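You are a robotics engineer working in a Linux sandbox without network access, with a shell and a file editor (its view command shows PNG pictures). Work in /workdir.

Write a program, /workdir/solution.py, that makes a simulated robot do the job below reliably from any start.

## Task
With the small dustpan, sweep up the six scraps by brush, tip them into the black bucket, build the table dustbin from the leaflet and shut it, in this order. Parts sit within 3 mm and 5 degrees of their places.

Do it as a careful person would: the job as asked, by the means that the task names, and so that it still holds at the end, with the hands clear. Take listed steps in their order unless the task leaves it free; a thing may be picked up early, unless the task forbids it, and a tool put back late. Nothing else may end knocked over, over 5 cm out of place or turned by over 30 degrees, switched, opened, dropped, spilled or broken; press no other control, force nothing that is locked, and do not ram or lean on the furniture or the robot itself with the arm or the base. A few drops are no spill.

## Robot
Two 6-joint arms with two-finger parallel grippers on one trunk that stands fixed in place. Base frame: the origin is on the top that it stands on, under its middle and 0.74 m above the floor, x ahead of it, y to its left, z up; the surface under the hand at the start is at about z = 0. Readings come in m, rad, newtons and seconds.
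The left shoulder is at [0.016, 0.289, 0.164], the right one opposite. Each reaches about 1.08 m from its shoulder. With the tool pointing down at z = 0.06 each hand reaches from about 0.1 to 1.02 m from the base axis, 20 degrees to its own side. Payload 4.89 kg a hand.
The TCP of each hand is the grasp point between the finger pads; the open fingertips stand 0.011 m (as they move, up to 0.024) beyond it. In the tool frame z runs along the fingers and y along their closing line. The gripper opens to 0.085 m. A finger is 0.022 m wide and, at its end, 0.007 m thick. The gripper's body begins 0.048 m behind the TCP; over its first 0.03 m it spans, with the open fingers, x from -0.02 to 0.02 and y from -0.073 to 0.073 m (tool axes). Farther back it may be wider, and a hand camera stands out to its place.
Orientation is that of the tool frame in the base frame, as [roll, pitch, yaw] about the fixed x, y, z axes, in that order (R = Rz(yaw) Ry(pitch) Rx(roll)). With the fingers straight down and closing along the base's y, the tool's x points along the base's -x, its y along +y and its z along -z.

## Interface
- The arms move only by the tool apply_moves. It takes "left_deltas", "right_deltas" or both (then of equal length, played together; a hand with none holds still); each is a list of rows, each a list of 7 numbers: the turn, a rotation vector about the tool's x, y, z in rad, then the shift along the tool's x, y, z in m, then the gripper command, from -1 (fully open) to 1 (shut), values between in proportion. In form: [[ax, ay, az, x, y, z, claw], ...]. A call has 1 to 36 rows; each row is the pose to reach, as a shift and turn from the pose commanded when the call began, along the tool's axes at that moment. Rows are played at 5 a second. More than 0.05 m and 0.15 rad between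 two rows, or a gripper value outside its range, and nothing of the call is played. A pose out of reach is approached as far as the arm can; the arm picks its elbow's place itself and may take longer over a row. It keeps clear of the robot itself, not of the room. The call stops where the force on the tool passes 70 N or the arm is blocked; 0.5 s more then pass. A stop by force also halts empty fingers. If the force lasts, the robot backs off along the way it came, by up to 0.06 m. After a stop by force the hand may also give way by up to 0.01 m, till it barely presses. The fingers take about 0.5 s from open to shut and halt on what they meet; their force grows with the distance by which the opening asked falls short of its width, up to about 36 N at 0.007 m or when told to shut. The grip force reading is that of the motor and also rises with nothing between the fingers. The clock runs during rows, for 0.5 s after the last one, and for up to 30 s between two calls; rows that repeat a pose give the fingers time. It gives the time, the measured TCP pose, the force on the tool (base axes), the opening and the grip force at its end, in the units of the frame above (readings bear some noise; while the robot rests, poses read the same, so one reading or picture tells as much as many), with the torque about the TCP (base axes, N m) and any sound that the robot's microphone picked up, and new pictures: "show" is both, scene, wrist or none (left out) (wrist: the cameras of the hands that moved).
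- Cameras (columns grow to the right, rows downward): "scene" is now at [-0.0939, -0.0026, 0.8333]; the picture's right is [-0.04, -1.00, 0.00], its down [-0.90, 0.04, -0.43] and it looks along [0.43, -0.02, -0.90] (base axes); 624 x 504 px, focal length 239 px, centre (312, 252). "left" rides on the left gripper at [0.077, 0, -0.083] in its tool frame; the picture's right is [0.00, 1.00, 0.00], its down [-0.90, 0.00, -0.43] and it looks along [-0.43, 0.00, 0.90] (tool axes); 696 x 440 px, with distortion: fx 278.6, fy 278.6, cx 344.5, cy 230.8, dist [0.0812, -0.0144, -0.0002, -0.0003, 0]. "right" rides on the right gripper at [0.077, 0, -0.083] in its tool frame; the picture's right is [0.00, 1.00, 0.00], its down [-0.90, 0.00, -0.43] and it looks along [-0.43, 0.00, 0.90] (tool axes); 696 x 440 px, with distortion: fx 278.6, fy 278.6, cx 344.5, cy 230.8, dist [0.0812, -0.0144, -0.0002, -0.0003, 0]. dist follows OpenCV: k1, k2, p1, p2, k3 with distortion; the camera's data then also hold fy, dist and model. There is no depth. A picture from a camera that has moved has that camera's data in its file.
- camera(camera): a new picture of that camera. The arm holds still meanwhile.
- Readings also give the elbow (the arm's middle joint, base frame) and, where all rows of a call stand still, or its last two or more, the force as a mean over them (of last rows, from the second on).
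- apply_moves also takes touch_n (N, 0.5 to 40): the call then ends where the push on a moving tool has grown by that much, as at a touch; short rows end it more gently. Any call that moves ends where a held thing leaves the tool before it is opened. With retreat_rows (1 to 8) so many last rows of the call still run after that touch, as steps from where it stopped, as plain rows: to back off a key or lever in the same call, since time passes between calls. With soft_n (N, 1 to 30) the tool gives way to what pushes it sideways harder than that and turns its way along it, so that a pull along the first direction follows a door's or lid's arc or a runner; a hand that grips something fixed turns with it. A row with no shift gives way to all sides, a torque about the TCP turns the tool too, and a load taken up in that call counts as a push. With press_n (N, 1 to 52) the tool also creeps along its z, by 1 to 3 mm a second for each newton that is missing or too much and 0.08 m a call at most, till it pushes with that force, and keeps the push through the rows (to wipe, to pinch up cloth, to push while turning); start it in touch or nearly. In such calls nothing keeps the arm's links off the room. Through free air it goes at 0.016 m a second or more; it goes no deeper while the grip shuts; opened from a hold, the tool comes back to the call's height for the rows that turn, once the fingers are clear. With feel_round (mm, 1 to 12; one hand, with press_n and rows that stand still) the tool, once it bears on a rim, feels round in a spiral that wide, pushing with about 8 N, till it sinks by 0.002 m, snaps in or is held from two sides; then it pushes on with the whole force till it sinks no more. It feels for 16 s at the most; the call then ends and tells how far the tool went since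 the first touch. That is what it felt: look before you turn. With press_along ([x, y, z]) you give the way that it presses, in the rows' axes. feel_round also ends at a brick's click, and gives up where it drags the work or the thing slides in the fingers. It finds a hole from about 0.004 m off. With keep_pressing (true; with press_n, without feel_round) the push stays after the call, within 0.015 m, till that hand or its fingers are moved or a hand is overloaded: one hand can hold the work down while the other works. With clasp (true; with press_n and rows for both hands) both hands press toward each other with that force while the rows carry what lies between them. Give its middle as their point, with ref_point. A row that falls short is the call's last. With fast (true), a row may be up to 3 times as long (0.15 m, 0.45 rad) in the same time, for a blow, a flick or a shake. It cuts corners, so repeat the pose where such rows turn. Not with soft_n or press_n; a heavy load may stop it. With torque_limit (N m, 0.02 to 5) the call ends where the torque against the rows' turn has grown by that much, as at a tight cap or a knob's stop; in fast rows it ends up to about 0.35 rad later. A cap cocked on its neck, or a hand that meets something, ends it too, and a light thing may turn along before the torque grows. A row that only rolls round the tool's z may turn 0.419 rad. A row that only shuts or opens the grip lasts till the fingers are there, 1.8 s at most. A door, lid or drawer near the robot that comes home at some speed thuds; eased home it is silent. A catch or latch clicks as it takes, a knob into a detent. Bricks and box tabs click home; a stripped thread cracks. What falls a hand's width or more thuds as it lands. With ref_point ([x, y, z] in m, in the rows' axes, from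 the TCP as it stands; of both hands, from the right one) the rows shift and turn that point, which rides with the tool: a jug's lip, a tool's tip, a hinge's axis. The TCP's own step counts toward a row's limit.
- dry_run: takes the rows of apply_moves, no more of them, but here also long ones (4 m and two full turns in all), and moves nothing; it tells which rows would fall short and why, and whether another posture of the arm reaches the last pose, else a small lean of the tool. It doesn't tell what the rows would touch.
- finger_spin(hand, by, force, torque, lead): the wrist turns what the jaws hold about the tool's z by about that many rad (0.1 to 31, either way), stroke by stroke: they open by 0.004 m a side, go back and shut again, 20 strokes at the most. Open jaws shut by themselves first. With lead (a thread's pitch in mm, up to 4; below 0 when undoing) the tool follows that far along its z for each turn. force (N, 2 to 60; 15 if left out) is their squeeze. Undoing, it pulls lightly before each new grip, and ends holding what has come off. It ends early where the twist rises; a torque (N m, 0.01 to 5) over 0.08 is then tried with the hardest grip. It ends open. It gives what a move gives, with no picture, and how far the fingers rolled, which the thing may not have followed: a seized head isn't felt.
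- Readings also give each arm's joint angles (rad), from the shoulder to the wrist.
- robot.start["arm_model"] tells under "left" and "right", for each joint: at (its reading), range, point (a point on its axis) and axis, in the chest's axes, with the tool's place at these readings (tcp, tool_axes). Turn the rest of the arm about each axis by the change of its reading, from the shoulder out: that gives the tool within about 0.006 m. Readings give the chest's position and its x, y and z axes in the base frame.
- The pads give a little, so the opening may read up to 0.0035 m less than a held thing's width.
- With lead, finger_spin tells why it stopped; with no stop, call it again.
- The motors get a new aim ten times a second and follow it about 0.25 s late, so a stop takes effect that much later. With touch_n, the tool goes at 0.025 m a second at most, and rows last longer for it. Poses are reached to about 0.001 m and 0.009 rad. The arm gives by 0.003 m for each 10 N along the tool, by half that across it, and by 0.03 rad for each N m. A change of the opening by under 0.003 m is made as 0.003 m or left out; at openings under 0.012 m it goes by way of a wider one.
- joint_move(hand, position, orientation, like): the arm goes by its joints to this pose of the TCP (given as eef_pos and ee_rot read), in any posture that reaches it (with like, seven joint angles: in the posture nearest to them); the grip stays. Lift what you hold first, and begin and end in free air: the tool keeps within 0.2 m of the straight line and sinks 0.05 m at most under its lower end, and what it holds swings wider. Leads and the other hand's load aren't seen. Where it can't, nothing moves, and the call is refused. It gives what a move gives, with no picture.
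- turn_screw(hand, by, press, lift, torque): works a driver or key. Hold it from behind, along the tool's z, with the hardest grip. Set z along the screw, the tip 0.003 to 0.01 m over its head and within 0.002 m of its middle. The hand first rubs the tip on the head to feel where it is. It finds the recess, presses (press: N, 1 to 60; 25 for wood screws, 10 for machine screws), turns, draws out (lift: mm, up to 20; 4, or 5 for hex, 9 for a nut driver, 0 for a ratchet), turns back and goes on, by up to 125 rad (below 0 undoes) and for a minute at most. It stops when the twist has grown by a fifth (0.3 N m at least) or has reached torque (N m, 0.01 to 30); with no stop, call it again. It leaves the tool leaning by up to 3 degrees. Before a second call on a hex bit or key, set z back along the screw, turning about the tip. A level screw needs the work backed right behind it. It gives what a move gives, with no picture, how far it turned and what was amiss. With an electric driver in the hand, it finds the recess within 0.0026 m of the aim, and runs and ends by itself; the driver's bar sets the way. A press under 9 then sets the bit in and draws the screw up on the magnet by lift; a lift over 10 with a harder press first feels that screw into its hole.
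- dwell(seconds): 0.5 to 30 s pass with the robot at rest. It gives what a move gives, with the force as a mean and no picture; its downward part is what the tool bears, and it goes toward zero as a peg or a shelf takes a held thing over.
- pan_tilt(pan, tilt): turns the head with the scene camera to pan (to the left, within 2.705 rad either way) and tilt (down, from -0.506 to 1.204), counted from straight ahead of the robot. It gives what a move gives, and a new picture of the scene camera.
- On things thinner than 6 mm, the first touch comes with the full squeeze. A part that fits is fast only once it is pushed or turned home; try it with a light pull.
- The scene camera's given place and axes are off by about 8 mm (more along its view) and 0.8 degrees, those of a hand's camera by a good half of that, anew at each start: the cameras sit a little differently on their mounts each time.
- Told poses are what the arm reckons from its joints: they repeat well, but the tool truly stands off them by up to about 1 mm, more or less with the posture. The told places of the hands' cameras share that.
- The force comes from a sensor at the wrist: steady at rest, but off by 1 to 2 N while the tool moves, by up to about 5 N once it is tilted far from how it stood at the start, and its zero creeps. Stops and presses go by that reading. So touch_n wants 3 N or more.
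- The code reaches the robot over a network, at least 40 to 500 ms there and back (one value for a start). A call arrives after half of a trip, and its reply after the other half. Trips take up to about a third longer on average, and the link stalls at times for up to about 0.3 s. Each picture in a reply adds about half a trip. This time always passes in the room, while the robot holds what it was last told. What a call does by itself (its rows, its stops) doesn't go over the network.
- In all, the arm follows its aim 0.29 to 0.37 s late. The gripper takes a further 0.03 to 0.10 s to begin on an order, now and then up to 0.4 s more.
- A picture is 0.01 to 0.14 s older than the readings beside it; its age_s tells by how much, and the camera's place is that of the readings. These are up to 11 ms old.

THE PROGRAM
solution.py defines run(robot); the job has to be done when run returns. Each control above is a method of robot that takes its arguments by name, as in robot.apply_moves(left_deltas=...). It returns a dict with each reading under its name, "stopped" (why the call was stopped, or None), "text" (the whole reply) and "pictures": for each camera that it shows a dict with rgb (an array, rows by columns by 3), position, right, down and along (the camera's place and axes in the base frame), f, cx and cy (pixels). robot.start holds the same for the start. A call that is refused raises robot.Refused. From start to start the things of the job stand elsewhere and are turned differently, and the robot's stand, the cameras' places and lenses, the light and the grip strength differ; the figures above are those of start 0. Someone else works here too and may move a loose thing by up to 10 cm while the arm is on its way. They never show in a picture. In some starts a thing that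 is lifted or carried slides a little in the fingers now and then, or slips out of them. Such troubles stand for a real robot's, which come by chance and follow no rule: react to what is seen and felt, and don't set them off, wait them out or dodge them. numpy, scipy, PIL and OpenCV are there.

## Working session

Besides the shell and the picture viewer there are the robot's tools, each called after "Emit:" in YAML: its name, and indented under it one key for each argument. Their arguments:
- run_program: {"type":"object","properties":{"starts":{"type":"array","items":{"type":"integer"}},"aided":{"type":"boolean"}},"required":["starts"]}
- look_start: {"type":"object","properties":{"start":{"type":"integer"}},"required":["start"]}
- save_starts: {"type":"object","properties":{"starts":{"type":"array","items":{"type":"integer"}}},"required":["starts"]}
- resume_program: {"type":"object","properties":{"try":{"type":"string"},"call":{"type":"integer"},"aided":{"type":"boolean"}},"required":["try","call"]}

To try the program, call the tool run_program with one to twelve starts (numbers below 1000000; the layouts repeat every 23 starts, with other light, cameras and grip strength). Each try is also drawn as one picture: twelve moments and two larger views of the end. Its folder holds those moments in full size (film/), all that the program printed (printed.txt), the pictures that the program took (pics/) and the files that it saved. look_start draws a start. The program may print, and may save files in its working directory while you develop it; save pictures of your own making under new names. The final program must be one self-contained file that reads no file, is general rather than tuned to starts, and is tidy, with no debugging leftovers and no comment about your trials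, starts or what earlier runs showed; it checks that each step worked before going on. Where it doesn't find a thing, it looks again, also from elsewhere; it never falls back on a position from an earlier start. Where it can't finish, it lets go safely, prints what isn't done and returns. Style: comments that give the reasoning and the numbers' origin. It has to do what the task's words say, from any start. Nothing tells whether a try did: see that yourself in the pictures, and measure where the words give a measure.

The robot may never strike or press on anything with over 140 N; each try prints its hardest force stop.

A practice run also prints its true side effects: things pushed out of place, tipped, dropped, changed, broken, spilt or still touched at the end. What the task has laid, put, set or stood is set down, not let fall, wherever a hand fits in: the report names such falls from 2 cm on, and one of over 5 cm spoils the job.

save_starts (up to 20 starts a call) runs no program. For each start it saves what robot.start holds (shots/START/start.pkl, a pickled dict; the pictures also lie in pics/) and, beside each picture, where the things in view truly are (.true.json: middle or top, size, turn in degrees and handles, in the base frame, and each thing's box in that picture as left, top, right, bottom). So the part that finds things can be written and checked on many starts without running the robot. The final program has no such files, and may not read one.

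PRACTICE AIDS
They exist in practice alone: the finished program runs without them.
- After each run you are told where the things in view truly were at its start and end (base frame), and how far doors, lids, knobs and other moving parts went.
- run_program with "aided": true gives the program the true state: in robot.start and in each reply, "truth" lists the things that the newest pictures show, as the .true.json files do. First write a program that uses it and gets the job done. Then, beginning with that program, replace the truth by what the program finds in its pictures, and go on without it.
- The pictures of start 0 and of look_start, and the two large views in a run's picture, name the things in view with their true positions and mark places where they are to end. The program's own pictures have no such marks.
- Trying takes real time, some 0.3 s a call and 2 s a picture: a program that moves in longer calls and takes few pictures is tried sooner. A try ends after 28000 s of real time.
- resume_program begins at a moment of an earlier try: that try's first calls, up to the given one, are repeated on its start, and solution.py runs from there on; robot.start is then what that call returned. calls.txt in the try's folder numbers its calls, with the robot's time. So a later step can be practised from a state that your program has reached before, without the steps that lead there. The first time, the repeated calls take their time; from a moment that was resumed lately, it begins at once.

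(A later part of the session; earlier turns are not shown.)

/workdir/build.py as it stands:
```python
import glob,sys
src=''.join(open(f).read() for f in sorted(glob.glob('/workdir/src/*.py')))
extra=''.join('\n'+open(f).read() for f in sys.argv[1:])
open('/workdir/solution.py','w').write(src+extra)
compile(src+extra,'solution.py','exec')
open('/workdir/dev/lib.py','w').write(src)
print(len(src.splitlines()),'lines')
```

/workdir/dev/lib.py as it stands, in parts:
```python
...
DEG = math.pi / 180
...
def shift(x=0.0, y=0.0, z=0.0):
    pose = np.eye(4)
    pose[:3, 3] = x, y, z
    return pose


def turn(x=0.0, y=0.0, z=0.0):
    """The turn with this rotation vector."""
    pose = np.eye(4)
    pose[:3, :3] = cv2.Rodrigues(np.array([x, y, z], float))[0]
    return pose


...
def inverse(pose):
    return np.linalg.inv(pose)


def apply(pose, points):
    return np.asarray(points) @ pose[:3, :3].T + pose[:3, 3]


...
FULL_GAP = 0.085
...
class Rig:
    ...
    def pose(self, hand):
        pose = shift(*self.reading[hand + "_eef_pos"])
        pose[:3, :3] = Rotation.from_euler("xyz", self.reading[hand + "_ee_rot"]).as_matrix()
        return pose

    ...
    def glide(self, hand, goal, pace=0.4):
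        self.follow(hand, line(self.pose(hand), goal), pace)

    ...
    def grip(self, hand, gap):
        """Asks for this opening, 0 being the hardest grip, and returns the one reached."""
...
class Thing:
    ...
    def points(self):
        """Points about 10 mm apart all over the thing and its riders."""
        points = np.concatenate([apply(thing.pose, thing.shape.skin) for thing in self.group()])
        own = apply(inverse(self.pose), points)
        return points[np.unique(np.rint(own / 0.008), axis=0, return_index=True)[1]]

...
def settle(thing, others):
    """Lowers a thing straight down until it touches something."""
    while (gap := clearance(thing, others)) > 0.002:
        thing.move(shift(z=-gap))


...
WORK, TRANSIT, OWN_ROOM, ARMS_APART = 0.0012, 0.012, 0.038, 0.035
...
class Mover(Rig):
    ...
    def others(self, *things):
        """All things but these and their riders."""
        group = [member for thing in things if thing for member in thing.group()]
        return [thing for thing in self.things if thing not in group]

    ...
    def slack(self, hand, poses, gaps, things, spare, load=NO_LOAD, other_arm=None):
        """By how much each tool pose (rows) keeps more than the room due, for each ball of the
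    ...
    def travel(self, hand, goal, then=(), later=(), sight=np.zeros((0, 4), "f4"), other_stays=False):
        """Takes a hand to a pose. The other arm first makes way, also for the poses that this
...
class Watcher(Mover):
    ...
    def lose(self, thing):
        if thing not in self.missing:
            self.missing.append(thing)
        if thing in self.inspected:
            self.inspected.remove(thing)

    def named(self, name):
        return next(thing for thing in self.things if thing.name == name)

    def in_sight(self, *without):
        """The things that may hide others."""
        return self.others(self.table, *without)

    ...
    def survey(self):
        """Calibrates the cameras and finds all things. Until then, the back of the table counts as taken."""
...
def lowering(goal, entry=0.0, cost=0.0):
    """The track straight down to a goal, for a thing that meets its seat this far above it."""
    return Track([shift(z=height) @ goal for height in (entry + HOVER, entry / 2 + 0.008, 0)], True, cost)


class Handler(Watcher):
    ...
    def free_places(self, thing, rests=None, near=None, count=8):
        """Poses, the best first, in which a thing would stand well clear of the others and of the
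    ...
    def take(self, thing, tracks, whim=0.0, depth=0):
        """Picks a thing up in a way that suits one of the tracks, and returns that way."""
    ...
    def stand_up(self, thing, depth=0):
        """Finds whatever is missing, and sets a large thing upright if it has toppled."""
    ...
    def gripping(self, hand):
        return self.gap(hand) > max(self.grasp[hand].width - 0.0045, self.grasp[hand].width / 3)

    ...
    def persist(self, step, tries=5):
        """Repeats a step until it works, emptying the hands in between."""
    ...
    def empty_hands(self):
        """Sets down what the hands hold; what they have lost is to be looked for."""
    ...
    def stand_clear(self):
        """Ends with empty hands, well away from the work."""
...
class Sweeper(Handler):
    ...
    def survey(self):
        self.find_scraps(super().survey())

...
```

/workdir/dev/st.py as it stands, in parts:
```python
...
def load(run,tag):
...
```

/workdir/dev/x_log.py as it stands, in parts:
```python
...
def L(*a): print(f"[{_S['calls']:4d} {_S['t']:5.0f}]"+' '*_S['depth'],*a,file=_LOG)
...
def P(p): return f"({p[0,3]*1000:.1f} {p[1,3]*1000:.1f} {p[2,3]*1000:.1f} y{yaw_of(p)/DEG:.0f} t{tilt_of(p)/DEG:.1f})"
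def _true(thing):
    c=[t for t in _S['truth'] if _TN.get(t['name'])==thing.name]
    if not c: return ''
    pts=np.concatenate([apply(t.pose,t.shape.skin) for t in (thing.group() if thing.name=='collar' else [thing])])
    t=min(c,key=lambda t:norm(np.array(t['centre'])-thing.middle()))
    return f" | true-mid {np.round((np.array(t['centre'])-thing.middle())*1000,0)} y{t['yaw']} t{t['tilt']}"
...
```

```bash
cd /workdir; cat dev/x_log.py; cat dev/exp_at.py; tail -5 runs/059_start29/calls.txt; tail -30 runs/059_start29/log.txt | cut -c1-220
```

```text
# ---- development wrapper: logging, snapshots, resume ----
import time as _time, pickle as _pickle, os as _os, traceback as _tb, json as _json
_LOG=open('log.txt','w',buffering=1); _S=dict(calls=0,depth=0,t=0.0,truth={},t0=_time.time(),pics=0)
def L(*a): print(f"[{_S['calls']:4d} {_S['t']:5.0f}]"+' '*_S['depth'],*a,file=_LOG)
_print=print
def print(*a,**k):
    if 'file' not in k: L('PRINT',*a)
    if 'file' in k or not str(a[0]).startswith('Trouble'): _print(*a,**k)
class _Proxy:
    def __init__(s,r): s.r=r; s.start=r.start; s.Refused=r.Refused
    def __getattr__(s,n):
        f=getattr(s.r,n)
        def g(**k):
            if _S['t']>_S.get('cap',1e9): _S['cap']=1e9; raise Stuck('TIME CAP')
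            arm=_S.get('arm'); cut=False
            if arm and n=='apply_moves' and arm['h']+'_deltas' in k:
                rows=np.array(k[arm['h']+'_deltas'])
                if rows[0,6]<0.999: _S['arm']=None
                elif arm['n']<len(rows):
                    rows=rows[:arm['n']+3]; rows[arm['n']:,6]=arm['claw']; rows=np.concatenate([rows,rows[-1:]])[:36]
                    k={arm['h']+'_deltas':rows.tolist(),**({'touch_n':k['touch_n']} if 'touch_n' in k else {})}; cut=True
                else: arm['n']-=len(rows)
            _S['calls']+=1; out=f(**k)
            if cut:
                _S['arm']=None; _S['calls']+=2; heard=out.get('heard') or ''
                out=f(**{arm['h']+'_deltas':[[0]*6+[arm['claw']]]*4}); heard+=out.get('heard') or ''
                out=dict(f(**{arm['h']+'_deltas':[[0]*6+[1]]*3}),stopped='stopped: INJECTED '+arm['name']+' left the tool',heard=heard)
            if n=='dry_run':
                if 'would' in out['text']: L('DRY',out['text'][:230].replace('\n',' '))
                return out
            pass; _S['t']=out.get('t',_S['t']) or _S['t']
            if n=='camera':
                _S['pics']+=1
                _S['truth']=out.get('truth') or []
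            if out.get('stopped') and 'as much as was asked' not in out['stopped']: L('STOPPED',out['stopped'][:200])
            _S['text']=out.get('text',''); _S['last']=k
            if out.get('heard'): L('HEARD',out['heard'])
            if 'press_n' in k: L('press',k['press_n'],*[f"{h} z{out[h+'_eef_pos'][2]:.4f} F{np.round(out[h+'_force'],0)}" for h in HANDS])
            return out
        return g
_TN={'bin plinth':'plinth','bin shell':'shell','black bucket':'bucket','liner hoop':'hoop','lid collar':'collar','small dustpan':'pan','hand brush':'brush','small bag roll':'roll','charcoal pod':'pod','brush comb':'comb','brush hook':'hook','label clip':'label'}
def P(p): return f"({p[0,3]*1000:.1f} {p[1,3]*1000:.1f} {p[2,3]*1000:.1f} y{yaw_of(p)/DEG:.0f} t{tilt_of(p)/DEG:.1f})"
def _true(thing):
    c=[t for t in _S['truth'] if _TN.get(t['name'])==thing.name]
    if not c: return ''
    pts=np.concatenate([apply(t.pose,t.shape.skin) for t in (thing.group() if thing.name=='collar' else [thing])])
    t=min(c,key=lambda t:norm(np.array(t['centre'])-thing.middle()))
    return f" | true-mid {np.round((np.array(t['centre'])-thing.middle())*1000,0)} y{t['yaw']} t{t['tilt']}"
def _d(a):
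    if isinstance(a,Thing): return a.name
    if isinstance(a,Way): return f"<{a.hand} w{a.grasp.width*1000:.0f} c{a.cost:.2f} at{np.round(a.grasp.pose[:3,3]*1000)} lean{lean_of(a.track.poses[-1]@a.grasp.pose)/DEG:.0f}>"
    if isinstance(a,Track): return 'to'+P(a.poses[-1])
    if isinstance(a,np.ndarray): return P(a) if a.shape==(4,4) else str(np.round(a,3)) if a.size<5 else ''
    if isinstance(a,(str,int,float,bool,np.bool_)): return str(round(a,3) if isinstance(a,float) else a)
    return ''
def _dump(job,name,a,k):
    T=[]; SN={id(v):n for n,v in globals().items() if isinstance(v,Shape)}
    def enc(x):
        if isinstance(x,Thing):
            if not any(x is t for t in T): T.append(x)
            return ('@T',[x is t for t in T].index(True))
        if isinstance(x,tuple) and hasattr(x,'_fields'): return ('@N',type(x).__name__,[enc(v) for v in x])
        if isinstance(x,(list,tuple)): return ('@L',type(x).__name__,[enc(v) for v in x])
        if isinstance(x,dict): return ('@D',[(enc(a),enc(b)) for a,b in x.items() if not (isinstance(a,str) and a in ('robot','pictures','truth'))])
        return x if isinstance(x,(np.ndarray,np.generic,int,float,str,bool)) else None
    d=dict(job=enc(vars(job)),name=name,a=enc(a),k=enc(k)); d['T']=[]
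    for t in T: d['T'].append((t.name,SN.get(id(t.shape)),t.pose,t.loose,enc(t.riders)))
    f=f"at{_S['calls']}_{name}.pkl"
    if not _os.path.exists(f): _pickle.dump(d,open(f,'wb'))
def _wrap(cls,name,after=None,quiet=False):
    f=getattr(cls,name)
    def g(self,*a,**k):
        if not quiet: L(name,*filter(None,map(_d,a))); _S['depth']+=1
        try: r=f(self,*a,**k)
        except Exception as e:
            if not getattr(e,'logged',0): _dump(self,name,a,k)
            if not getattr(e,'logged',0): e.logged=1; L('RAISE',type(e).__name__,e,'in',name); 'short' in str(e) and L('TEXT',[l[:200] for l in _S['text'].split('\n') if 'row' in l or 'reach' in l],*[f"{h} {P(self.pose(h))} q{np.round(self.reading[h+'_joint angles'],2)}" for h in HANDS])
            raise
        finally:
            if not quiet: _S['depth']-=1
        if after: after(self,r,*a)
        return r
    setattr(cls,name,g)
_fit=fit; _last=[0,0]
def fit(*a,**k):
    r=_fit(*a,**k); _last[:]=r; _fits.append(r); return r
_locate=locate
def locate(t,c,o):
    r=_locate(t,c,o); L('locate',t.name,np.round(r,2),P(t.pose),_true(t)); return r
_lf=locate_fallen
def locate_fallen(t,c,o,g):
    t0=_time.process_time(); r=_lf(t,c,o,g); L('fallen',t.name,'pic',_S['pics'],np.round(r,2),P(t.pose),_true(t),f'{_time.process_time()-t0:.0f}s'); return r
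_fu=Watcher.follow_up
def _follow_up(self,t,views,doubt,frame=None,**k):
    b=t.pose.copy(); m=t.middle(); r=_fu(self,t,views,doubt,frame,**k)
    L(f"fu {t.name} pic{_S['pics']} {'' if r else 'NOT '}{_last[0]:.2f}/{_last[1]} d{np.round((t.middle()-m)*1000,1)} {apart(b,t.pose)[1]/DEG:.1f}deg",P(t.pose),_true(t)); return r
Watcher.follow_up=_follow_up
for _n in 'survey find inspect lose scan'.split(): _wrap(Watcher,_n)
for _n in 'close_on put bring put_aside put_back drag'.split(): _wrap(Handler,_n)
for _n in 'set_up brush_in tip'.split(): _wrap(Sweeper,_n)
for _n in 'seat press shut_lid'.split(): _wrap(Builder,_n)
_wrap(Sweeper,'stroke',lambda s,r,*a:L('stroke',r),True)
_LK=[]; _look=Watcher.look
def _look2(self,hand):
    things=[(t.name,t.pose.copy(),[self.things.index(r) for r in t.riders]) for t in self.things]
    v=_look(self,hand); _LK.append(dict(pic=_S['pics'],hand=hand,camera=v.camera,fingers=v.fingers[0].pose,gap=self.gap(hand),body=v.body,lens=v.lens,bend=v.bend,things=things,
        load=self.things.index(self.load[hand]) if self.load[hand] else None,truth=_S['truth'],sum=int(v.rgb.sum())))
    with open('looks.pkl','ab') as f: _pickle.dump(_LK.pop(),f)
    return v
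Watcher.look=_look2
_cl=Handler.check_load; _fits=[]
def _check_load(s,h,view):
    del _fits[:]; t=s.load[h]; g=s.seen[h]
    try: _cl(s,h,view)
    finally:
        d=s.hold[h]@inverse(g.hold); m=apply(g.hold,t.shape.middle)
        L(f"hold {t.name} pic{_S['pics']}",*[f'{a:.2f}/{b}' for a,b in _fits],'SLID' if s.seen[h] is not g else '',f"d{np.round((apply(d,m)-m)*1000,1)} r{np.round(rotvec(d)/DEG,1)}",P(t.pose),_true(t))
Handler.check_load=_check_load
_sg=Handler.sight
def _sight(s,view,base):
    del _fits[:]; b=base.pose.copy(); r=None
    try: r=_sg(s,view,base); return r
    finally:
        L("sight",*[f'{a:.2f}/{b}' for a,b in _fits],'SHOVED' if apart(b,base.pose)[0]>1e-5 else '',r is not None and f"d{np.round((r-b)[:2,3]*1000,1)} {apart(b,r)[1]/DEG:.1f}deg"+_true(base.twin(r)))
Handler.sight=_sight
_wrap(Sweeper,'pan_is_empty',lambda s,r,*a:L('pan empty',r,'pic',_S['pics']),True)
_wrap(Builder,'sits',lambda s,r,t,seat,*a:L('sits',r,'pic',_S['pics'],*[f'{a:.2f}/{b}' for a,b in _fits[-2:]],P(t.pose),_true(t),np.round(apply(inverse(s.named('plinth').pose@seat),t.middle())*1000-t.shape.middle*1000,1)),True)
_wrap(Sweeper,'look_for_scraps',lambda s,r,*a:L('scraps pic',_S['pics'],[tuple(int(v) for v in np.round(apply(inverse(a[2].pose) if len(a)>2 else np.eye(4),x.pose[:3,3])[:2]*1000)) for x in s.scraps()]),True)
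_wrap(Builder,'choose_site',lambda s,r,*a:L('site',P(r[0]),[t.name for t in r[1]]),True)
_wrap(Rig,'feel',lambda s,r,h,goal,*a:L('feel',h,r,'left',np.round(((goal-s.pose(h))@(s.hold[h] if s.load[h] else np.eye(4)))[:3,3]*1000,1),'F',np.round(s.reading[h+'_force'],0)),True)
_wrap(Rig,'grip',lambda s,r,h,gap:gap==0 and s.grasp is not None and L('grip',h,round(r*1000,1)),True)
_RG=np.random.default_rng(); _hit=collections.Counter()
def _arm(s,w,t,*a):
    if _hit[t]<1 and _RG.random()<_S['cfg'].get('inject',{}).get(t.name,0):
        _hit[t]+=1; _S['arm']=dict(h=w.hand,name=t.name,n=int(_RG.integers(5,42)),claw=float(1-2*(w.grasp.width+0.004)/FULL_GAP))
_wrap(Mover,'travel',None,True); _wrap(Handler,'take',_arm,True)
_SH={'leaflet':LEAFLET,'table':WALLS,'lid':LID,'scrap':SCRAP}
def _snap(job,step):
    T=job.things; ix=lambda ts:[T.index(t) for t in ts]
    tw=lambda t:(t.name,t.pose)
    _pickle.dump(dict(step=step,calls=_S['calls'],pics=_S['pics'],things=[(t.name,t.pose,t.loose,ix(t.riders)) for t in T],mount=job.mount,mount_error=job.mount_error,claw=job.claw,
        clicked=ix(job.clicked),missing=ix(job.missing),inspected=ix(job.inspected),homes=[(T.index(t),p) for t,p in job.homes.items()],reserved={k:[tw(t) for t in v] for k,v in job.reserved.items() if isinstance(k,str)}),open(f'snap{step}.pkl','wb'))
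def _restore(job,path):
    d=_pickle.load(open(path,'rb'))
    mk=lambda n,p:Thing(n,_SH[n] if n in _SH else KINDS[n].shape if n in KINDS else Shape([Prism(200,180,0,150)]),p)
    T=job.things=[mk(n,p) for n,p,_,_ in d['things']]
    for t,(_,_,loose,r) in zip(T,d['things']): t.loose=loose; t.riders=[T[i] for i in r]
    job.table=job.named('table'); job.mount,job.mount_error,job.claw=d['mount'],d['mount_error'],d['claw']
    job.clicked=[T[i] for i in d.get('clicked',[])]; job.missing=[T[i] for i in d['missing']]; job.inspected=[T[i] for i in d['inspected']]; job.homes={T[i]:p for i,p in d['homes']}
    job.reserved={k:[mk(*t) for t in v] for k,v in d['reserved'].items()}; _S['calls']=d['calls']; _S['pics']=d['pics']
    return d['step']
def run(robot):
    cfg=_json.load(open('/workdir/dev/cfg.json')); px=_Proxy(robot)
    if robot.start['t']>0: cfg=cfg.get('resume',cfg)
    _S['cfg']=cfg; _S['cap']=robot.start['t']+cfg.get('cap',4000)
    if robot.start['t']>0:
        px.start=dict(robot.start,pictures={h:dict(position=[0,0,0],right=[1,0,0],down=[0,1,0],along=[0,0,1]) for h in HANDS})
    job=Builder(px); first=_restore(job,cfg['snap']) if cfg.get('snap') else 0
    if cfg.get('exp'):
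        try: exec(open(cfg['exp']).read(),dict(globals(),job=job,cfg=cfg))
        except Exception: L(_tb.format_exc())
        if not cfg.get('go'): return
    try:
        for i,(what,step) in enumerate(steps_of(job).items()):
            if i<first or i in cfg.get('skip',[]): continue
            if i>cfg.get('last',99): break
            if i: _snap(job,i)
            L(f'==== {i} {what} (real {_time.time()-_S["t0"]:.0f}s)'); job.persist(lambda _:step(),2)
    except (Trouble,Stuck) as e: print('Stopped:',e)
    except Exception: L(_tb.format_exc()); print('CRASH')
    job.stand_clear(); L(f'END real {_time.time()-_S["t0"]:.0f}s cpu {_time.process_time():.0f} rss {__import__("resource").getrusage(0).ru_maxrss//1000}')
import pickle
d=pickle.load(open(cfg['at'],'rb'))
T=[Thing(n,globals()[s] if s else Shape([Prism(200,180,0,150)]),p) for n,s,p,_,_ in d['T']]
def dec(x):
    if not isinstance(x,tuple): return x
    if x[0]=='@T': return T[x[1]]
    if x[0]=='@N': return globals()[x[1]](*map(dec,x[2]))
    if x[0]=='@L': return (list if x[1]=='list' else tuple)(map(dec,x[2]))
    return {dec(a):dec(b) for a,b in x[1]}
for t,(_,_,_,loose,r) in zip(T,d['T']): t.loose=loose; t.riders=dec(r)
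S=dec(d['job']); S.pop('reading',None); S.pop('trail',None); S.pop('toppled',None); vars(job).update(S)
job.empty_hands()
if cfg.get('then'): exec(cfg['then'])
908 1736.4 s apply_moves
909 1737.6 s apply_moves
910 1737.7 s dry_run
911 1740.2 s apply_moves
912 1741.4 s apply_moves
[ 891  1710] Traceback (most recent call last):
  File "solution.py", line 3059, in run
    L(f'==== {i} {what} (real {_time.time()-_S["t0"]:.0f}s)'); job.persist(lambda _:step(),2)
                                                               ~~~~~~~~~~~^^^^^^^^^^^^^^^^^^^
  File "solution.py", line 2218, in persist
    return step(0.25 * attempt)
  File "solution.py", line 3059, in <lambda>
    L(f'==== {i} {what} (real {_time.time()-_S["t0"]:.0f}s)'); job.persist(lambda _:step(),2)
                                                                                    ~~~~^^
  File "solution.py", line 2833, in fit_collar
    self.seat(self.named("collar"), [shift(z=COLLAR_FOOT + UNCLICKED)], 0.021, guide="hoop")
    ~~~~~~~~~^^^^^^^^^^^^^^^^^^^^^^^^^^^^^^^^^^^^^^^^^^^^^^^^^^^^^^^^^^^^^^^^^^^^^^^^^^^^^^^
  File "solution.py", line 2965, in g
    try: r=f(self,*a,**k)
           ~^^^^^^^^^^^^^
  File "solution.py", line 2744, in seat
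    self.persist(once, 6)
    ~~~~~~~~~~~~^^^^^^^^^
  File "solution.py", line 2218, in persist
    return step(0.25 * attempt)
  File "solution.py", line 2728, in once
    self.stand_up(thing)
    ~~~~~~~~~~~~~^^^^^^^
  File "solution.py", line 1984, in stand_up
    self.toppled.add(thing)
    ^^^^^^^^^^^^^^^^
AttributeError: 'NoneType' object has no attribute 'add'

[ 891  1710] PRINT CRASH
[ 897  1741] END real 1811s cpu 113 rss 387
```

```bash
cd /workdir; sed -n 245,328p src/64_handler.py; cat src/62_watcher.py
```

```text
        return bool(blockers)

    def risings(self, thing, axis):
        """Tracks that tip a thing until this axis points up. Its lower edge skims the table, which
        bears the weight if the pinch yields. Best is if that edge stays, as the middle goes 0.1 m back."""
        heading, parts = math.atan2(axis[1], axis[0]), np.linspace(0.15, 1, 7)
        swing_up, attitude = apply(turn(z=heading), (0, -math.acos(axis[2]), 0)), shift(*-thing.pose[:3, 3]) @ thing.pose
        stages, tracks = [resting(thing.shape, nudge([0, 0, 0, *part * swing_up]) @ attitude) for part in parts], []
        for x, y, yaw in itertools.product((-0.1, -0.03, 0.05), (0, -0.08, 0.08), (0, -0.7, 0.7, -1.4, 1.4)):
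            way = apply(turn(z=heading), (x, y, 0))
            poses = np.array([flat(*(thing.middle() + part * way)[:2], part * yaw, 0.003) @ stage for part, stage in zip(parts, stages)])
            points = carried(poses, thing.shape.skin[::5])
            if min(distance_to(self.others(thing), points, 0.02).min(), from_feet(points).min()) > 0.004:
                tracks.append(Track(poses, True, 3 * math.hypot(x + 0.1, y) + 0.3 * abs(yaw)))
        return tracks

    def rising(self, thing):
        """A way to tip a toppled thing onto its foot, or None. From its back or its side
        the brush gets there only by way of standing on an end."""
        x, _, z = thing.pose[:3, :3].T
        axes = (x, -x) if thing.name == "brush" and abs(x[2]) < 0.7 else (z,)
        return self.best_way(thing, [track for axis in axes for track in self.risings(thing, axis)], 0.3)

    def shifting(self, thing):
        """A way to take a toppled thing to where it can be tipped up, or None. The shell
        and the bucket would swing down out of a pinch of their thin walls."""
        def rises_at(pose):
            with self.supposing([(thing, pose)]):
                return distance_to(self.others(thing), thing.points(), 0.02).min() > 0.01 and self.rising(thing)

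        kind, near = KINDS[thing.name], np.array([0.33, 0.5 * thing.middle()[1], 0])
        side = max((side @ turn(z=yaw) for side in kind.sides for yaw in (0, kind.period)), key=lambda rest: rest[2, :3] @ thing.pose[2, :3])
        for pose in self.free_places(thing, [side], near, 5) if thing.name in ("collar", "brush") else ():
            if (way := self.best_way(thing, [lowering(pose)], 0.3)) and rises_at(pose):
                return way
        return None

    def stand_up(self, thing, depth=0):
        """Finds whatever is missing, and sets a large thing upright if it has toppled."""
        for _ in range(8):
            self.catch_up()
            if thing.name not in ("shell", "bucket", "collar", "brush") or tilt_of(thing.pose) < 45 * DEG:
                return
            self.toppled.add(thing)
            if way := self.rising(thing):
                hand, before = way.hand, thing.pose.copy()
                self.close_on(thing, way, way.track.poses @ way.grasp.pose)
                poses = flat(*(thing.pose @ inverse(before))[:2, 3], yaw_of(thing.pose @ inverse(before))) @ way.track.poses
                self.follow(hand, lines([self.pose(hand), *poses @ inverse(self.hold[hand])]), 0.3)
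                self.feel(hand, shift(z=-0.012) @ self.pose(hand), 0.002)
                self.let_go(hand, shift(z=-0.003) @ poses[-1])
            elif way := self.shifting(thing):
                self.pick_up(thing, way)
                self.put(way.hand, way.track)
            elif depth < 2 and self.clear_round(thing, lambda: self.rising(thing), [], depth):
                continue
            else:
                self.drag(thing, lambda: self.rising(thing))
            self.dropped[thing] = [thing.pose.copy()]
            self.lose(thing)
        raise NoWay(f"the {thing.name} stays on its side")

    def drag(self, thing, test):
        """Where no grasp has room, the shut fingertips take a thing 0.1 m away from what is near it; if they can,
        to where a test succeeds. They bear on a large thing's top, and push a small one, which would tip over."""
        things, points, small, options = self.others(thing), thing.points(), thing.shape.radius < 0.05, []
        for heading in np.arange(0, 360, 20) * DEG if thing.lowest() < 0.02 else ():
            steps = np.array([shift(*apply(turn(z=heading), (length, 0, 0))) for length in np.linspace(0, 0.1, 11)])
            room = np.minimum(distance_to(things, carried(steps, points), 0.06), from_feet(carried(steps, points))).min(1)
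            if room.min() > min(room[0], 0.005) - 0.002:
                with self.supposing([(thing, steps[-1] @ thing.pose)]):
                    options.append((0.4 * norm(thing.middle()[:2] - (0.35, 0)) - room[-1] - bool(test()), heading, steps))
        # The fingertips' broad side faces the heading, unless there is no room for that.
        attitudes = np.array([turn(z=toward) @ turn(y=lean) @ turn(z=spin - toward) @ DOWN for lean, spin, toward in itertools.product(
            np.array([10, 25, 40, 50]) * DEG, np.array([90, -90, 60, -60, 120, -120, 0, 180]) * DEG, np.arange(0, 360, 30) * DEG)])
        attitudes = attitudes @ shift(z=-tip_reach(0))
        attitudes[:, 2, 3] -= (carried(attitudes, hand_balls(0)[0])[..., 2] - HAND[:, 5]).min(1)
        for (_, heading, steps), hand in itertools.product(sorted(options, key=lambda option: option[0]), HANDS):
            ahead = apply(turn(z=heading), (1, 0, 0))
            if small:
                place = (thing.middle() + (((points - thing.middle()) @ ahead).min() - 0.016) * ahead) * (1, 1, 0) + 0.002 * UP
            else:
                place = points[np.argmax(points[:, 2] - 0.5 * norm(points[:, :2] - thing.middle()[:2]))]
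            tools = shift(*place) @ turn(z=heading) @ attitudes
# ---------------------------------------------------------------------------------------
# Looking.
# ---------------------------------------------------------------------------------------

# The first pictures: the camera's place, its heading and its lean from straight down (degrees).
# The hands stay above the 0.27 m of the leaflet, and the arms' low shoulders swing little.
SURVEY = {"right": [(0.30, -0.36, 0.42, 0, 10), (0.36, -0.10, 0.40, 0, 45), (0.36, -0.20, 0.42, 80, 20),
                    (0.42, -0.08, 0.42, 160, 15), (0.30, 0.05, 0.40, -80, 20), (0.22, -0.12, 0.36, 0, 5)],
          "left": [(0.32, 0.24, 0.42, 0, 10), (0.36, 0.10, 0.40, 0, 45), (0.36, 0.20, 0.42, -80, 20),
                   (0.42, 0.12, 0.42, -160, 15), (0.32, 0.14, 0.42, 80, 25), (0.22, 0.08, 0.40, 0, 5)]}
WHOLE_TABLE = ((0.3, 0), (1.1, 1.8), 0.003)
# Shares of a thing's edges met in a picture: a right pose has 0.4 to 0.9, a wrong one up to
# 0.35 after a search, and about 0.1 where the thing is gone.
SURE, FOUND, THERE, GONE = 0.42, 0.35, 0.28, 0.14
ON_TABLE = (0.004, 0.004, 0, 0, 0, 0.07)      # the doubt about a thing that was seen from afar
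ON_BIN = (0.001, 0.001, 0, 0, 0, 0.008)       # and about the bin: the arms differ by that much


def camera_pose(picture):
    pose = shift(*picture["position"])
    pose[:3, :3] = Rotation.from_matrix(np.column_stack([picture[axis] for axis in ("right", "down", "along")])).as_matrix()
    return pose


class Watcher(Mover):
    """Finds the things with the hands' cameras, and notices when one is no longer in its place."""

    def __init__(self, robot):
        super().__init__(robot)
        self.mount = {hand: inverse(self.pose(hand)) @ camera_pose(robot.start["pictures"][hand]) for hand in HANDS}
        self.mount_error = {hand: np.eye(4) for hand in HANDS}
        self.table = None
        self.missing = []      # things that have to be looked for before they are touched
        self.inspected = []    # small things of which it is known which way up they lie
        self.dropped = {}      # things that have left the fingers, each with poses that it may have now

    def lose(self, thing):
        if thing not in self.missing:
            self.missing.append(thing)
        if thing in self.inspected:
            self.inspected.remove(thing)

    def named(self, name):
        return next(thing for thing in self.things if thing.name == name)

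    def in_sight(self, *without):
        """The things that may hide others."""
        return self.others(self.table, *without)

    def camera_at(self, hand, x, y, z, heading, lean):
        """The tool pose that puts its camera at a place, leaning from straight down toward the heading."""
        return flat(x, y, heading, z) @ turn(y=-lean) @ DOWN @ turn(z=math.pi / 2) @ inverse(self.mount[hand])

    def look(self, hand):
        picture = self.robot.camera(camera=hand)["pictures"][hand]
        told = camera_pose(picture)
        fingers = Thing("fingers", gripper_shape(self.gap(hand)), told @ inverse(self.mount[hand]))
        body = np.concatenate([MAST, self.balls(hand)[0, :WRIST_BALLS.start], self.balls(OTHER[hand])[0, :LOAD_BALLS.start]])
        view = View(picture, told @ self.mount_error[hand], fingers, body)
        if not self.load[hand]:
            self.review(view)
        return view

    def review(self, view):
        """Notes the loose things, or the bin, that a picture should show well and does not."""
        for thing in self.others(*self.load.values(), *self.missing):
            if (thing.loose or thing.name == "plinth") and norm(thing.middle() - view.camera[:3, 3]) < 0.4:
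                pose = thing.pose.copy()
                share, count = fit(thing, [view], self.in_sight(), ON_TABLE, rounds=1)
                thing.put(pose)
                if share < GONE and count > 0.2 * max(len(part.shape.points) for part in thing.group()):
                    self.lose(thing)

    def follow_up(self, thing, views, doubt, frame=None, least=THERE):
        """Corrects a thing's pose by new pictures. Returns whether they show it near where it was."""
        pose = thing.pose.copy()
        if fit(thing, views, self.in_sight(), doubt, frame)[0] >= least:
            return True
        thing.put(pose)
        return False

    def look_at(self, point, distance, count=2, leans=(20, 35, 50)):
        """Pictures of a point, taken by the empty hands from sides as different as can be."""
        options = []
        for hand in HANDS:
            if not self.load[hand]:
                sides = list(itertools.product(np.arange(0, 360, 20) * DEG, np.array(leans) * DEG, distance + np.array([0, 0.07, 0.15])))
                rays = np.array([(math.cos(h) * math.sin(t), math.sin(h) * math.sin(t), -math.cos(t)) for h, t, _ in sides])
                eyes = point - np.array(sides)[:, 2:] * rays
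                poses = np.array([self.camera_at(hand, *eye, *side[:2]) for eye, side in zip(eyes, sides)])
                for i in np.flatnonzero(self.slack(hand, poses, FULL_GAP, self.others(*self.load.values()), TRANSIT).min(1) > 0):
                    sight = np.array([(*(point + part * (eyes[i] - point)), 0.01) for part in np.linspace(0.3, 1, 6)], "f4")
                    own = np.concatenate([MAST, figure(hand, poses[i:i + 1], FULL_GAP)[0, :WRIST_BALLS.start]])
                    blocked = hidden(sight[:1, :3] * 0.5 + point * 0.5, eyes[i], self.in_sight(*self.load.values()))[0]
                    cost = 4 * sides[i][2] + 0.8 * norm(eyes[i] - SHOULDER * MIRROR[hand]) + 2 * blocked
                    if not shaded(point[None], eyes[i], own + (0, 0, 0, 0.02))[0]:
                        options.append((cost, hand, poses[i], rays[i], sight))
        views, taken, last = [], [], None
        for _ in range(count + 8):
            if len(views) == count or not options:
                break
            costs = [cost + 0.15 * apart(pose, self.pose(hand))[1] + 0.3 * (last == OTHER[hand])
                     - 1.5 * min([norm(ray - other) for other in taken], default=0) for cost, hand, pose, ray, _ in options]
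            _, hand, pose, ray, sight = options.pop(int(np.argmin(costs)))
            try:
                self.travel(hand, pose, sight=sight)
            except Trouble as trouble:
                if any(self.load.values()) and not isinstance(trouble, NoWay):      # the load may have fallen
                    raise
                options = [option for option in options if option[1] != hand or apart(option[2], pose)[0] > 0.1]
                continue
            taken.append(ray)
            self.grip(hand, FULL_GAP)
            views.append(self.look(hand))
            last = hand
        return views

    def scan(self):
        """Pictures that cover the whole table."""
        spots = apply(self.table.pose, [(x, y, 0) for y in (-0.48, -0.2, 0.1, 0.42) for x in (-0.15, 0.15)])
        return [view for spot in spots for view in self.look_at(spot, 0.38, 1, (10, 25, 40))]

    def survey(self):
        """Calibrates the cameras and finds all things. Until then, the back of the table counts as taken."""
        self.things = [Thing("unseen", Shape([Prism(400, 1600, 0, 270, x=760)]), np.eye(4))]
        for hand in HANDS:
            self.glide(hand, raised(self.pose(hand), 0.34), 1.0)
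        for hand in HANDS:
            self.travel(hand, WAITING[hand], other_stays=True)
        views = []
        for hand, places in SURVEY.items():
            own = []
            for x, y, z, heading, lean in places:
                self.travel(hand, self.camera_at(hand, x, y, z, heading * DEG, lean * DEG), other_stays=True)
                own.append(self.look(hand))
            self.travel(hand, WAITING[hand], other_stays=True)
            self.mount_error[hand] = mount_error(own)
            for view in own:
                view.camera = view.camera @ self.mount_error[hand]
            views += own
        self.take_stock(views)
        return views

    def take_stock(self, views):
        self.table = Thing("table", WALLS)
        chart = Chart(views, self.table, *WHOLE_TABLE)
        leaflet = Thing("leaflet", LEAFLET, chart.places(LEAFLET, np.eye(4), np.arange(-15, 16) * DEG, 1)[0][1])
        # The table's edges are sharp, unlike the shade on the walls behind them. The robot and the leaflet stand on it.
        tables = Chart(views, self.table, *WHOLE_TABLE, faint=0.12).places(TABLE, np.eye(4), np.arange(-6, 6.1, 0.5) * DEG, 30)
        standing = np.array([leaflet.pose[:3, 3], *(SHOULDER * MIRROR[hand] for hand in HANDS)])
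        self.table.put(max((pose for _, pose in tables), key=lambda pose: inland(pose, standing).min() > 0.045))
        self.things = [self.table, leaflet]
        for name, kind in KINDS.items():
            for _ in range(2 if name == "roll" else 1):
                thing = Thing(name, kind.shape, shift(z=-1))
                if name == "collar":
                    thing.riders.append(open_lid())
                    thing.riders[0].move(thing.pose)
                if locate(thing, chart, self.in_sight()) < SURE:
                    self.missing.append(thing)
                self.things += thing.group()
        self.inspected = [self.named("pod")]      # it stands on its foot, unless something happens to it

    def search(self, thing, views, *area):
        """Puts a thing where it suits the views of an area best, and returns the share of its edges met.
        That it does not rest plainly on the table is believed only if that suits them clearly better."""
        if not views:
            return 0.0
        others = self.in_sight(thing)
        chart = Chart([view.besides(others) for view in views], self.table, *area)
        share, pose = locate(thing, chart, others), thing.pose.copy()
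        if thing.loose and (thing in self.dropped or share < SURE):
            if (fallen := locate_fallen(thing, chart, others, self.dropped.get(thing, []))) > share + 0.08:
                return fallen
            thing.put(pose)
        return share

    def find(self, thing):
        """Looks for a thing round its last known place and, failing that, all over the table."""
        best, pose = 0.0, thing.pose.copy()
        for wide, least in ((False, SURE), (True, FOUND), (True, THERE)):
            if wide:
                self.search(thing, self.scan(), *WHOLE_TABLE)
            spot = thing.middle() * (1, 1, 0.6)
            share = self.search(thing, self.look_at(spot, 0.32, 4, (15, 30, 45)), spot[:2], 0.5, 0.003)
            if share > best:
                best, pose = share, thing.pose.copy()
            thing.put(pose)
            if best >= least:
                self.missing = [other for other in self.missing if other is not thing]
                return
        raise Trouble(f"the {thing.name} is nowhere to be seen")

    def inspect(self, thing):
        """Which way up a clip or the pod lies shows only from near by and from several sides."""
        pose, views = thing.pose.copy(), self.look_at(thing.middle(), 0.17, 3, (35, 50))
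        if self.search(thing, views, thing.middle()[:2], 0.16, 0.002) < THERE:
            thing.put(pose)
            self.lose(thing)
            raise Trouble(f"the {thing.name} is not where it was")
        if thing.name == "pod":
            thing.put(max(thing.pose.copy(), thing.pose @ shift(*2 * POD.middle) @ DOWN, key=lambda pose: vented(pose, views)))
        self.inspected.append(thing)

    def catch_up(self):
        """Finds again whatever has gone from its place."""
        for thing in list(self.missing):
            self.find(thing)
```

```bash
cd /workdir; cat > dev/exp_top.py <<'EOF'
job.survey()
R=np.random.default_rng()
for name in cfg['names']:
    t=job.named(name)
    try:
        L('######## topple',name)
        places=job.free_places(t,count=3,near=np.array([R.uniform(.25,.5),R.uniform(-.3,.3),0]))
        way=job.persist(lambda w: job.take(t,[lowering(p) for p in places[:12]],w))
        h=way.hand; goal=way.track.poses[-1]
        for k in range(40):
            yaw=R.uniform(-math.pi,math.pi); ang=R.uniform(55,100)*DEG
            mid=apply(goal,t.shape.middle)
            p=shift(*mid)@turn(z=yaw)@turn(x=ang)@turn(z=-yaw)@shift(*-mid)@goal
            pts=apply(p@inverse(t.pose),t.points())
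            p=shift(z=0.035-pts[:,2].min())@p
            tool=p@inverse(job.hold[h])
            if job.slack(h,tool[None],FULL_GAP,job.others(t),TRANSIT).min()<=0: continue
            try: job.travel(h,tool); break
            except NoWay: continue
        else: L('no tilt'); job.empty_hands(); continue
        job.grip(h,FULL_GAP); job.robot.dwell(seconds=1.0)
        job.empty_hands() if not job.gripping(h) else None
        if job.load[h]:
            job.load[h]=None; settle(t,job.in_sight(t)); job.dropped[t]=[t.pose.copy()]; job.lose(t)
        job.glide(h,job.pose(h)@shift(z=-0.05))
        L('######## recover',name,'real',round(_time.time()-_S['t0']))
        job.persist(lambda _:job.stand_up(t),3)
        L('######## RESULT',name,P(t.pose),_true(t),'real',round(_time.time()-_S['t0']))
    except (Trouble,Stuck) as e: L('######## FAILED',name,e)
job.stand_clear()
EOF
echo '{"cap":1500,"exp":"/workdir/dev/exp_top.py","names":["collar","brush"]}' > dev/cfg.json
python3 build.py dev/x_log.py
```

```text
2897 lines
```

Emit:
run_program:
  starts: [2,7,11,16]
  aided: true

```text
start 2: the program ran to its end; ended at 739 s after 363 calls; force stops 0; side effects: none; picture: runs/061_start2/film.png
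truly, at the start (base frame, m): small dustpan middle [0.277, -0.431, 0.02], turned 163.0 degrees; black bucket middle [0.258, 0.391, 0.057], turned 120.0 degrees; bin plinth middle [0.218, 0.0, 0.011], turned -125.0 degrees; small bag roll middle [0.356, 0.044, 0.013], turned -116.0 degrees; small bag roll middle [0.367, -0.257, 0.013], turned -55.0 degrees; charcoal pod middle [0.367, 0.3, 0.012], turned -115.0 degrees; liner hoop middle [0.401, 0.17, 0.006], turned -110.0 degrees; bin shell middle [0.245, 0.188, 0.069], turned 87.0 degrees; lid collar middle [0.536, 0.39, 0.018], turned 161.0 degrees; brush comb middle [0.438, -0.235, 0.011], turned -85.0 degrees; brush hook middle [0.397, -0.028, 0.012], turned 20.0 degrees; label clip middle [0.361, -0.094, 0.009], turned 104.0 degrees; leaflet middle [0.614, 0.018, 0.133], turned -90.0 degrees; table bin lid middle [0.513, 0.323, 0.085], turned to 96.0 degrees (shut 0.0, open 96.0); hand brush middle [0.435, -0.292, 0.042], turned -10.0 degrees; bristles middle [0.433, -0.301, 0.015], turned to -0.0 degrees (shut -45.0, open 45.0)
truly, at the end (base frame, m): small dustpan middle [0.274, -0.432, 0.02], turned 163.0 degrees; black bucket middle [0.258, 0.391, 0.057], turned 120.0 degrees; bin plinth middle [0.218, 0.0, 0.011], turned -125.0 degrees; small bag roll middle [0.356, 0.044, 0.013], turned -116.0 degrees; small bag roll middle [0.366, -0.255, 0.013], turned -60.0 degrees; charcoal pod middle [0.367, 0.3, 0.012], turned -115.0 degrees; liner hoop middle [0.401, 0.17, 0.006], turned -110.0 degrees; bin shell middle [0.245, 0.188, 0.069], turned 87.0 degrees; lid collar middle [0.488, 0.433, 0.072], turned 163.0 degrees; brush comb middle [0.438, -0.235, 0.011], turned -85.0 degrees; brush hook middle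 [0.397, -0.028, 0.012], turned 20.0 degrees; label clip middle [0.361, -0.094, 0.009], turned 104.0 degrees; table bin lid middle [0.467, 0.369, 0.005], turned to 93.0 degrees (shut 0.0, open 96.0); leaflet middle [0.614, 0.018, 0.133], turned -90.0 degrees; torn wrapper corner middle [0.32, -0.201, 0.006], turned 78.0 degrees; foil crumb middle [0.262, -0.228, 0.005], turned -29.0 degrees
truly, parts that move: table bin lid turns from 0 (shut) to 96 (open) degrees: 96 at the start, 93 to 96 on the way, 93 at the end; bristles turns from -45 (shut) to 45 (open) degrees: -0 at the start, -0.6 to 0.3 on the way, -0.3 at the end; bristles turns from -45 (shut) to 45 (open) degrees: -0 at the start, -0 to -0 on the way, 0 at the end; bristles turns from -45 (shut) to 45 (open) degrees: -0 at the start, -0 to 0.2 on the way, 0.2 at the end; bristles turns from -45 (shut) to 45 (open) degrees: 0 at the start, 0 to 0 on the way, 0 at the end; bristles turns from -45 (shut) to 45 (open) degrees: 0.1 at the start, 0.1 to 0.1 on the way, 0.1 at the end; bristles turns from -45 (shut) to 45 (open) degrees: 0 at the start, 0 to 0 on the way, 0 at the end; bristles turns from -45 (shut) to 45 (open) degrees: 0.1 at the start, 0.1 to 0.1 on the way, 0.1 at the end

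start 7: the program ran to its end; ended at 557 s after 230 calls; force stops 0; side effects: none; picture: runs/061_start7/film.png
truly, at the start (base frame, m): small dustpan middle [0.272, -0.545, 0.02], turned 111.0 degrees; black bucket middle [0.209, 0.271, 0.057], turned -100.0 degrees; bin plinth middle [0.189, -0.133, 0.011], turned -156.0 degrees; small bag roll middle [0.533, -0.393, 0.013], turned 114.0 degrees; small bag roll middle [0.331, -0.395, 0.013], turned 4.0 degrees; charcoal pod middle [0.46, 0.135, 0.012], turned 164.0 degrees; liner hoop middle [0.379, -0.044, 0.006], turned 101.0 degrees; bin shell middle [0.209, 0.081, 0.069], turned -73.0 degrees; lid collar middle [0.421, 0.304, 0.018], turned -74.0 degrees; brush comb middle [0.38, 0.121, 0.011], turned -153.0 degrees; brush hook middle [0.43, -0.454, 0.012], turned -153.0 degrees; label clip middle [0.469, -0.238, 0.009], turned 174.0 degrees; leaflet middle [0.61, -0.063, 0.133], turned -90.0 degrees; hand brush middle [0.435, -0.392, 0.042], turned -10.0 degrees; bristles middle [0.434, -0.4, 0.015], turned to -0.0 degrees (shut -45.0, open 45.0); bristles middle [0.436, -0.384, 0.015], turned to -0.0 degrees (shut -45.0, open 45.0)
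truly, at the end (base frame, m): small dustpan middle [0.272, -0.545, 0.02], turned 111.0 degrees; black bucket middle [0.209, 0.271, 0.057], turned -100.0 degrees; bin plinth middle [0.189, -0.133, 0.011], turned -156.0 degrees; small bag roll middle [0.533, -0.393, 0.013], turned 114.0 degrees; small bag roll middle [0.331, -0.395, 0.013], turned 4.0 degrees; charcoal pod middle [0.46, 0.135, 0.012], turned 164.0 degrees; liner hoop middle [0.379, -0.044, 0.006], turned 101.0 degrees; bin shell middle [0.209, 0.081, 0.069], turned -73.0 degrees; lid collar middle [0.586, 0.418, 0.018], turned -66.0 degrees; brush comb middle [0.38, 0.121, 0.011], turned -153.0 degrees; brush hook middle [0.43, -0.454, 0.012], turned -153.0 degrees; label clip middle [0.469, -0.238, 0.009], turned 174.0 degrees; hand brush middle [0.397, -0.396, 0.042], turned 22.0 degrees; bristles middle [0.394, -0.388, 0.015], turned to -0.1 degrees (shut -45.0, open 45.0); foil crumb middle [0.337, -0.331, 0.005], turned -14.0 degrees; torn wrapper corner middle [0.387, -0.289, 0.006], turned 92.0 degrees
truly, parts that move: bristles turns from -45 (shut) to 45 (open) degrees: -0 at the start, -0 to -0 on the way, -0 at the end; bristles turns from -45 (shut) to 45 (open) degrees: -0 at the start, -0 to -0 on the way, -0 at the end; table bin lid turns from 0 (shut) to 96 (open) degrees: 96 at the start, 93 to 96 on the way, 96 at the end; bristles turns from -45 (shut) to 45 (open) degrees: -0 at the start, -0.1 to 0.1 on the way, -0.1 at the end; bristles turns from -45 (shut) to 45 (open) degrees: 0 at the start, 0 to 0 on the way, 0 at the end; bristles turns from -45 (shut) to 45 (open) degrees: 0.1 at the start, 0.1 to 0.1 on the way, 0.1 at the end; bristles turns from -45 (shut) to 45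 (open) degrees: 0 at the start, 0 to 0 on the way, 0 at the end; bristles turns from -45 (shut) to 45 (open) degrees: 0.1 at the start, 0.1 to 0.1 on the way, 0.1 at the end

start 11: the program ran to its end; ended at 293 s after 134 calls; force stops 0; side effects: desk brush tipped; picture: runs/061_start11/film.png
truly, at the start (base frame, m): small dustpan middle [0.236, -0.433, 0.02], turned -66.0 degrees; black bucket middle [0.231, 0.44, 0.057], turned 105.0 degrees; bin plinth middle [0.218, 0.011, 0.011], turned 162.0 degrees; small bag roll middle [0.397, 0.009, 0.013], turned -118.0 degrees; small bag roll middle [0.372, -0.106, 0.013], turned 93.0 degrees; liner hoop middle [0.435, 0.123, 0.006], turned -90.0 degrees; bin shell middle [0.26, 0.186, 0.069], turned -90.0 degrees; lid collar middle [0.486, 0.409, 0.018], turned 31.0 degrees; brush comb middle [0.479, -0.217, 0.011], turned -86.0 degrees; brush hook middle [0.549, -0.238, 0.012], turned -51.0 degrees; label clip middle [0.104, -0.135, 0.009], turned 84.0 degrees; leaflet middle [0.613, 0.043, 0.133], turned -93.0 degrees; hand brush middle [0.435, -0.292, 0.042], turned -10.0 degrees; bristles middle [0.436, -0.284, 0.015], turned to -0.0 degrees (shut -45.0, open 45.0); table bin lid middle [0.45, 0.469, 0.085], turned to 96.0 degrees (shut 0.0, open 96.0); torn wrapper corner middle [0.368, -0.214, 0.006], turned 87.0 degrees
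truly, at the end (base frame, m): small dustpan middle [0.236, -0.433, 0.02], turned -66.0 degrees; black bucket middle [0.231, 0.44, 0.057], turned 105.0 degrees; bin plinth middle [0.218, 0.011, 0.011], turned 162.0 degrees; small bag roll middle [0.397, 0.009, 0.013], turned -118.0 degrees; small bag roll middle [0.372, -0.106, 0.013], turned 93.0 degrees; liner hoop middle [0.435, 0.123, 0.006], turned -90.0 degrees; bin shell middle [0.26, 0.186, 0.069], turned -90.0 degrees; lid collar middle [0.478, 0.525, 0.018], turned -87.0 degrees; brush comb middle [0.479, -0.217, 0.011], turned -86.0 degrees; brush hook middle [0.549, -0.238, 0.012], turned -51.0 degrees; label clip middle [0.104, -0.135, 0.009], turned 84.0 degrees; bristles middle [0.432, 0.373, 0.025], turned to -0.8 degrees (shut -45.0, open 45.0); hand brush middle [0.433, 0.4, 0.017], turned 178.0 degrees; bristles middle [0.432, 0.373, 0.008], turned to -0.7 degrees (shut -45.0, open 45.0); table bin lid middle [0.547, 0.528, 0.085], turned to 96.0 degrees (shut 0.0, open 96.0); leaflet middle [0.613, 0.043, 0.133], turned -93.0 degrees
truly, parts that move: bristles turns from -45 (shut) to 45 (open) degrees: -0 at the start, -0 to 0.3 on the way, 0.3 at the end; table bin lid turns from 0 (shut) to 96 (open) degrees: 96 at the start, 96 to 96 on the way, 96 at the end; bristles turns from -45 (shut) to 45 (open) degrees: -0 at the start, -0 to -0 on the way, -0 at the end; bristles turns from -45 (shut) to 45 (open) degrees: -0 at the start, -0 to -0 on the way, -0 at the end; bristles turns from -45 (shut) to 45 (open) degrees: 0.4 at the start, 0.4 to 0.4 on the way, 0.4 at the end; bristles turns from -45 (shut) to 45 (open) degrees: 0.3 at the start, 0.3 to 0.3 on the way, 0.3 at the end; bristles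 turns from -45 (shut) to 45 (open) degrees: 0.2 at the start, 0.2 to 0.2 on the way, 0.2 at the end; bristles turns from -45 (shut) to 45 (open) degrees: 0.2 at the start, 0.2 to 0.2 on the way, 0.2 at the end

start 16: the program ran to its end; ended at 614 s after 259 calls; force stops 0; side effects: none; picture: runs/061_start16/film.png
truly, at the start (base frame, m): small dustpan middle [0.296, -0.53, 0.02], turned 83.0 degrees; black bucket middle [0.194, 0.294, 0.057], turned -175.0 degrees; bin plinth middle [0.181, -0.103, 0.011], turned -91.0 degrees; small bag roll middle [0.397, -0.105, 0.013], turned -78.0 degrees; small bag roll middle [0.342, 0.016, 0.013], turned -171.0 degrees; charcoal pod middle [0.469, -0.245, 0.012], turned 140.0 degrees; liner hoop middle [0.434, 0.044, 0.006], turned -90.0 degrees; bin shell middle [0.158, 0.087, 0.069], turned 126.0 degrees; lid collar middle [0.493, 0.286, 0.018], turned -93.0 degrees; brush comb middle [0.292, -0.163, 0.011], turned -38.0 degrees; brush hook middle [0.342, -0.384, 0.012], turned 3.0 degrees; label clip middle [0.391, -0.175, 0.009], turned -140.0 degrees; leaflet middle [0.614, -0.082, 0.133], turned -90.0 degrees; hand brush middle [0.435, -0.392, 0.042], turned -10.0 degrees; bristles middle [0.436, -0.384, 0.015], turned to -0.0 degrees (shut -45.0, open 45.0); table bin lid middle [0.563, 0.282, 0.085], turned to 96.0 degrees (shut 0.0, open 96.0)
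truly, at the end (base frame, m): small dustpan middle [0.296, -0.53, 0.02], turned 83.0 degrees; black bucket middle [0.201, 0.296, 0.057], turned -175.0 degrees; bin plinth middle [0.181, -0.103, 0.011], turned -91.0 degrees; small bag roll middle [0.397, -0.105, 0.013], turned -78.0 degrees; small bag roll middle [0.342, 0.016, 0.013], turned -171.0 degrees; charcoal pod middle [0.469, -0.245, 0.012], turned 140.0 degrees; liner hoop middle [0.434, 0.044, 0.006], turned -90.0 degrees; bin shell middle [0.158, 0.087, 0.069], turned 126.0 degrees; lid collar middle [0.377, 0.321, 0.018], turned -39.0 degrees; brush comb middle [0.292, -0.163, 0.011], turned -38.0 degrees; brush hook middle [0.342, -0.384, 0.012], turned 3.0 degrees; label clip middle [0.391, -0.175, 0.009], turned -140.0 degrees; table bin lid middle [0.42, 0.375, 0.085], turned to 96.0 degrees (shut 0.0, open 96.0); torn wrapper corner middle [0.286, -0.321, 0.006], turned 84.0 degrees; hand brush middle [0.273, 0.103, 0.042], turned -122.0 degrees; paper crumb middle [0.262, -0.256, 0.007], turned 31.0 degrees
truly, parts that move: bristles turns from -45 (shut) to 45 (open) degrees: -0 at the start, -0 to 0.3 on the way, 0.3 at the end; table bin lid turns from 0 (shut) to 96 (open) degrees: 96 at the start, 93 to 96 on the way, 96 at the end; bristles turns from -45 (shut) to 45 (open) degrees: -0 at the start, -0 to -0 on the way, -0 at the end; bristles turns from -45 (shut) to 45 (open) degrees: -0 at the start, -0 to 0.3 on the way, 0.3 at the end; bristles turns from -45 (shut) to 45 (open) degrees: 0.3 at the start, 0.3 to 0.3 on the way, 0.3 at the end; bristles turns from -45 (shut) to 45 (open) degrees: 0.2 at the start, 0.2 to 0.2 on the way, 0.2 at the end; bristles turns from -45 (shut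) to 45 (open) degrees: 0.3 at the start, 0.3 to 0.3 on the way, 0.3 at the end; bristles turns from -45 (shut) to 45 (open) degrees: 0.2 at the start, 0.2 to 0.2 on the way, 0.2 at the end
```

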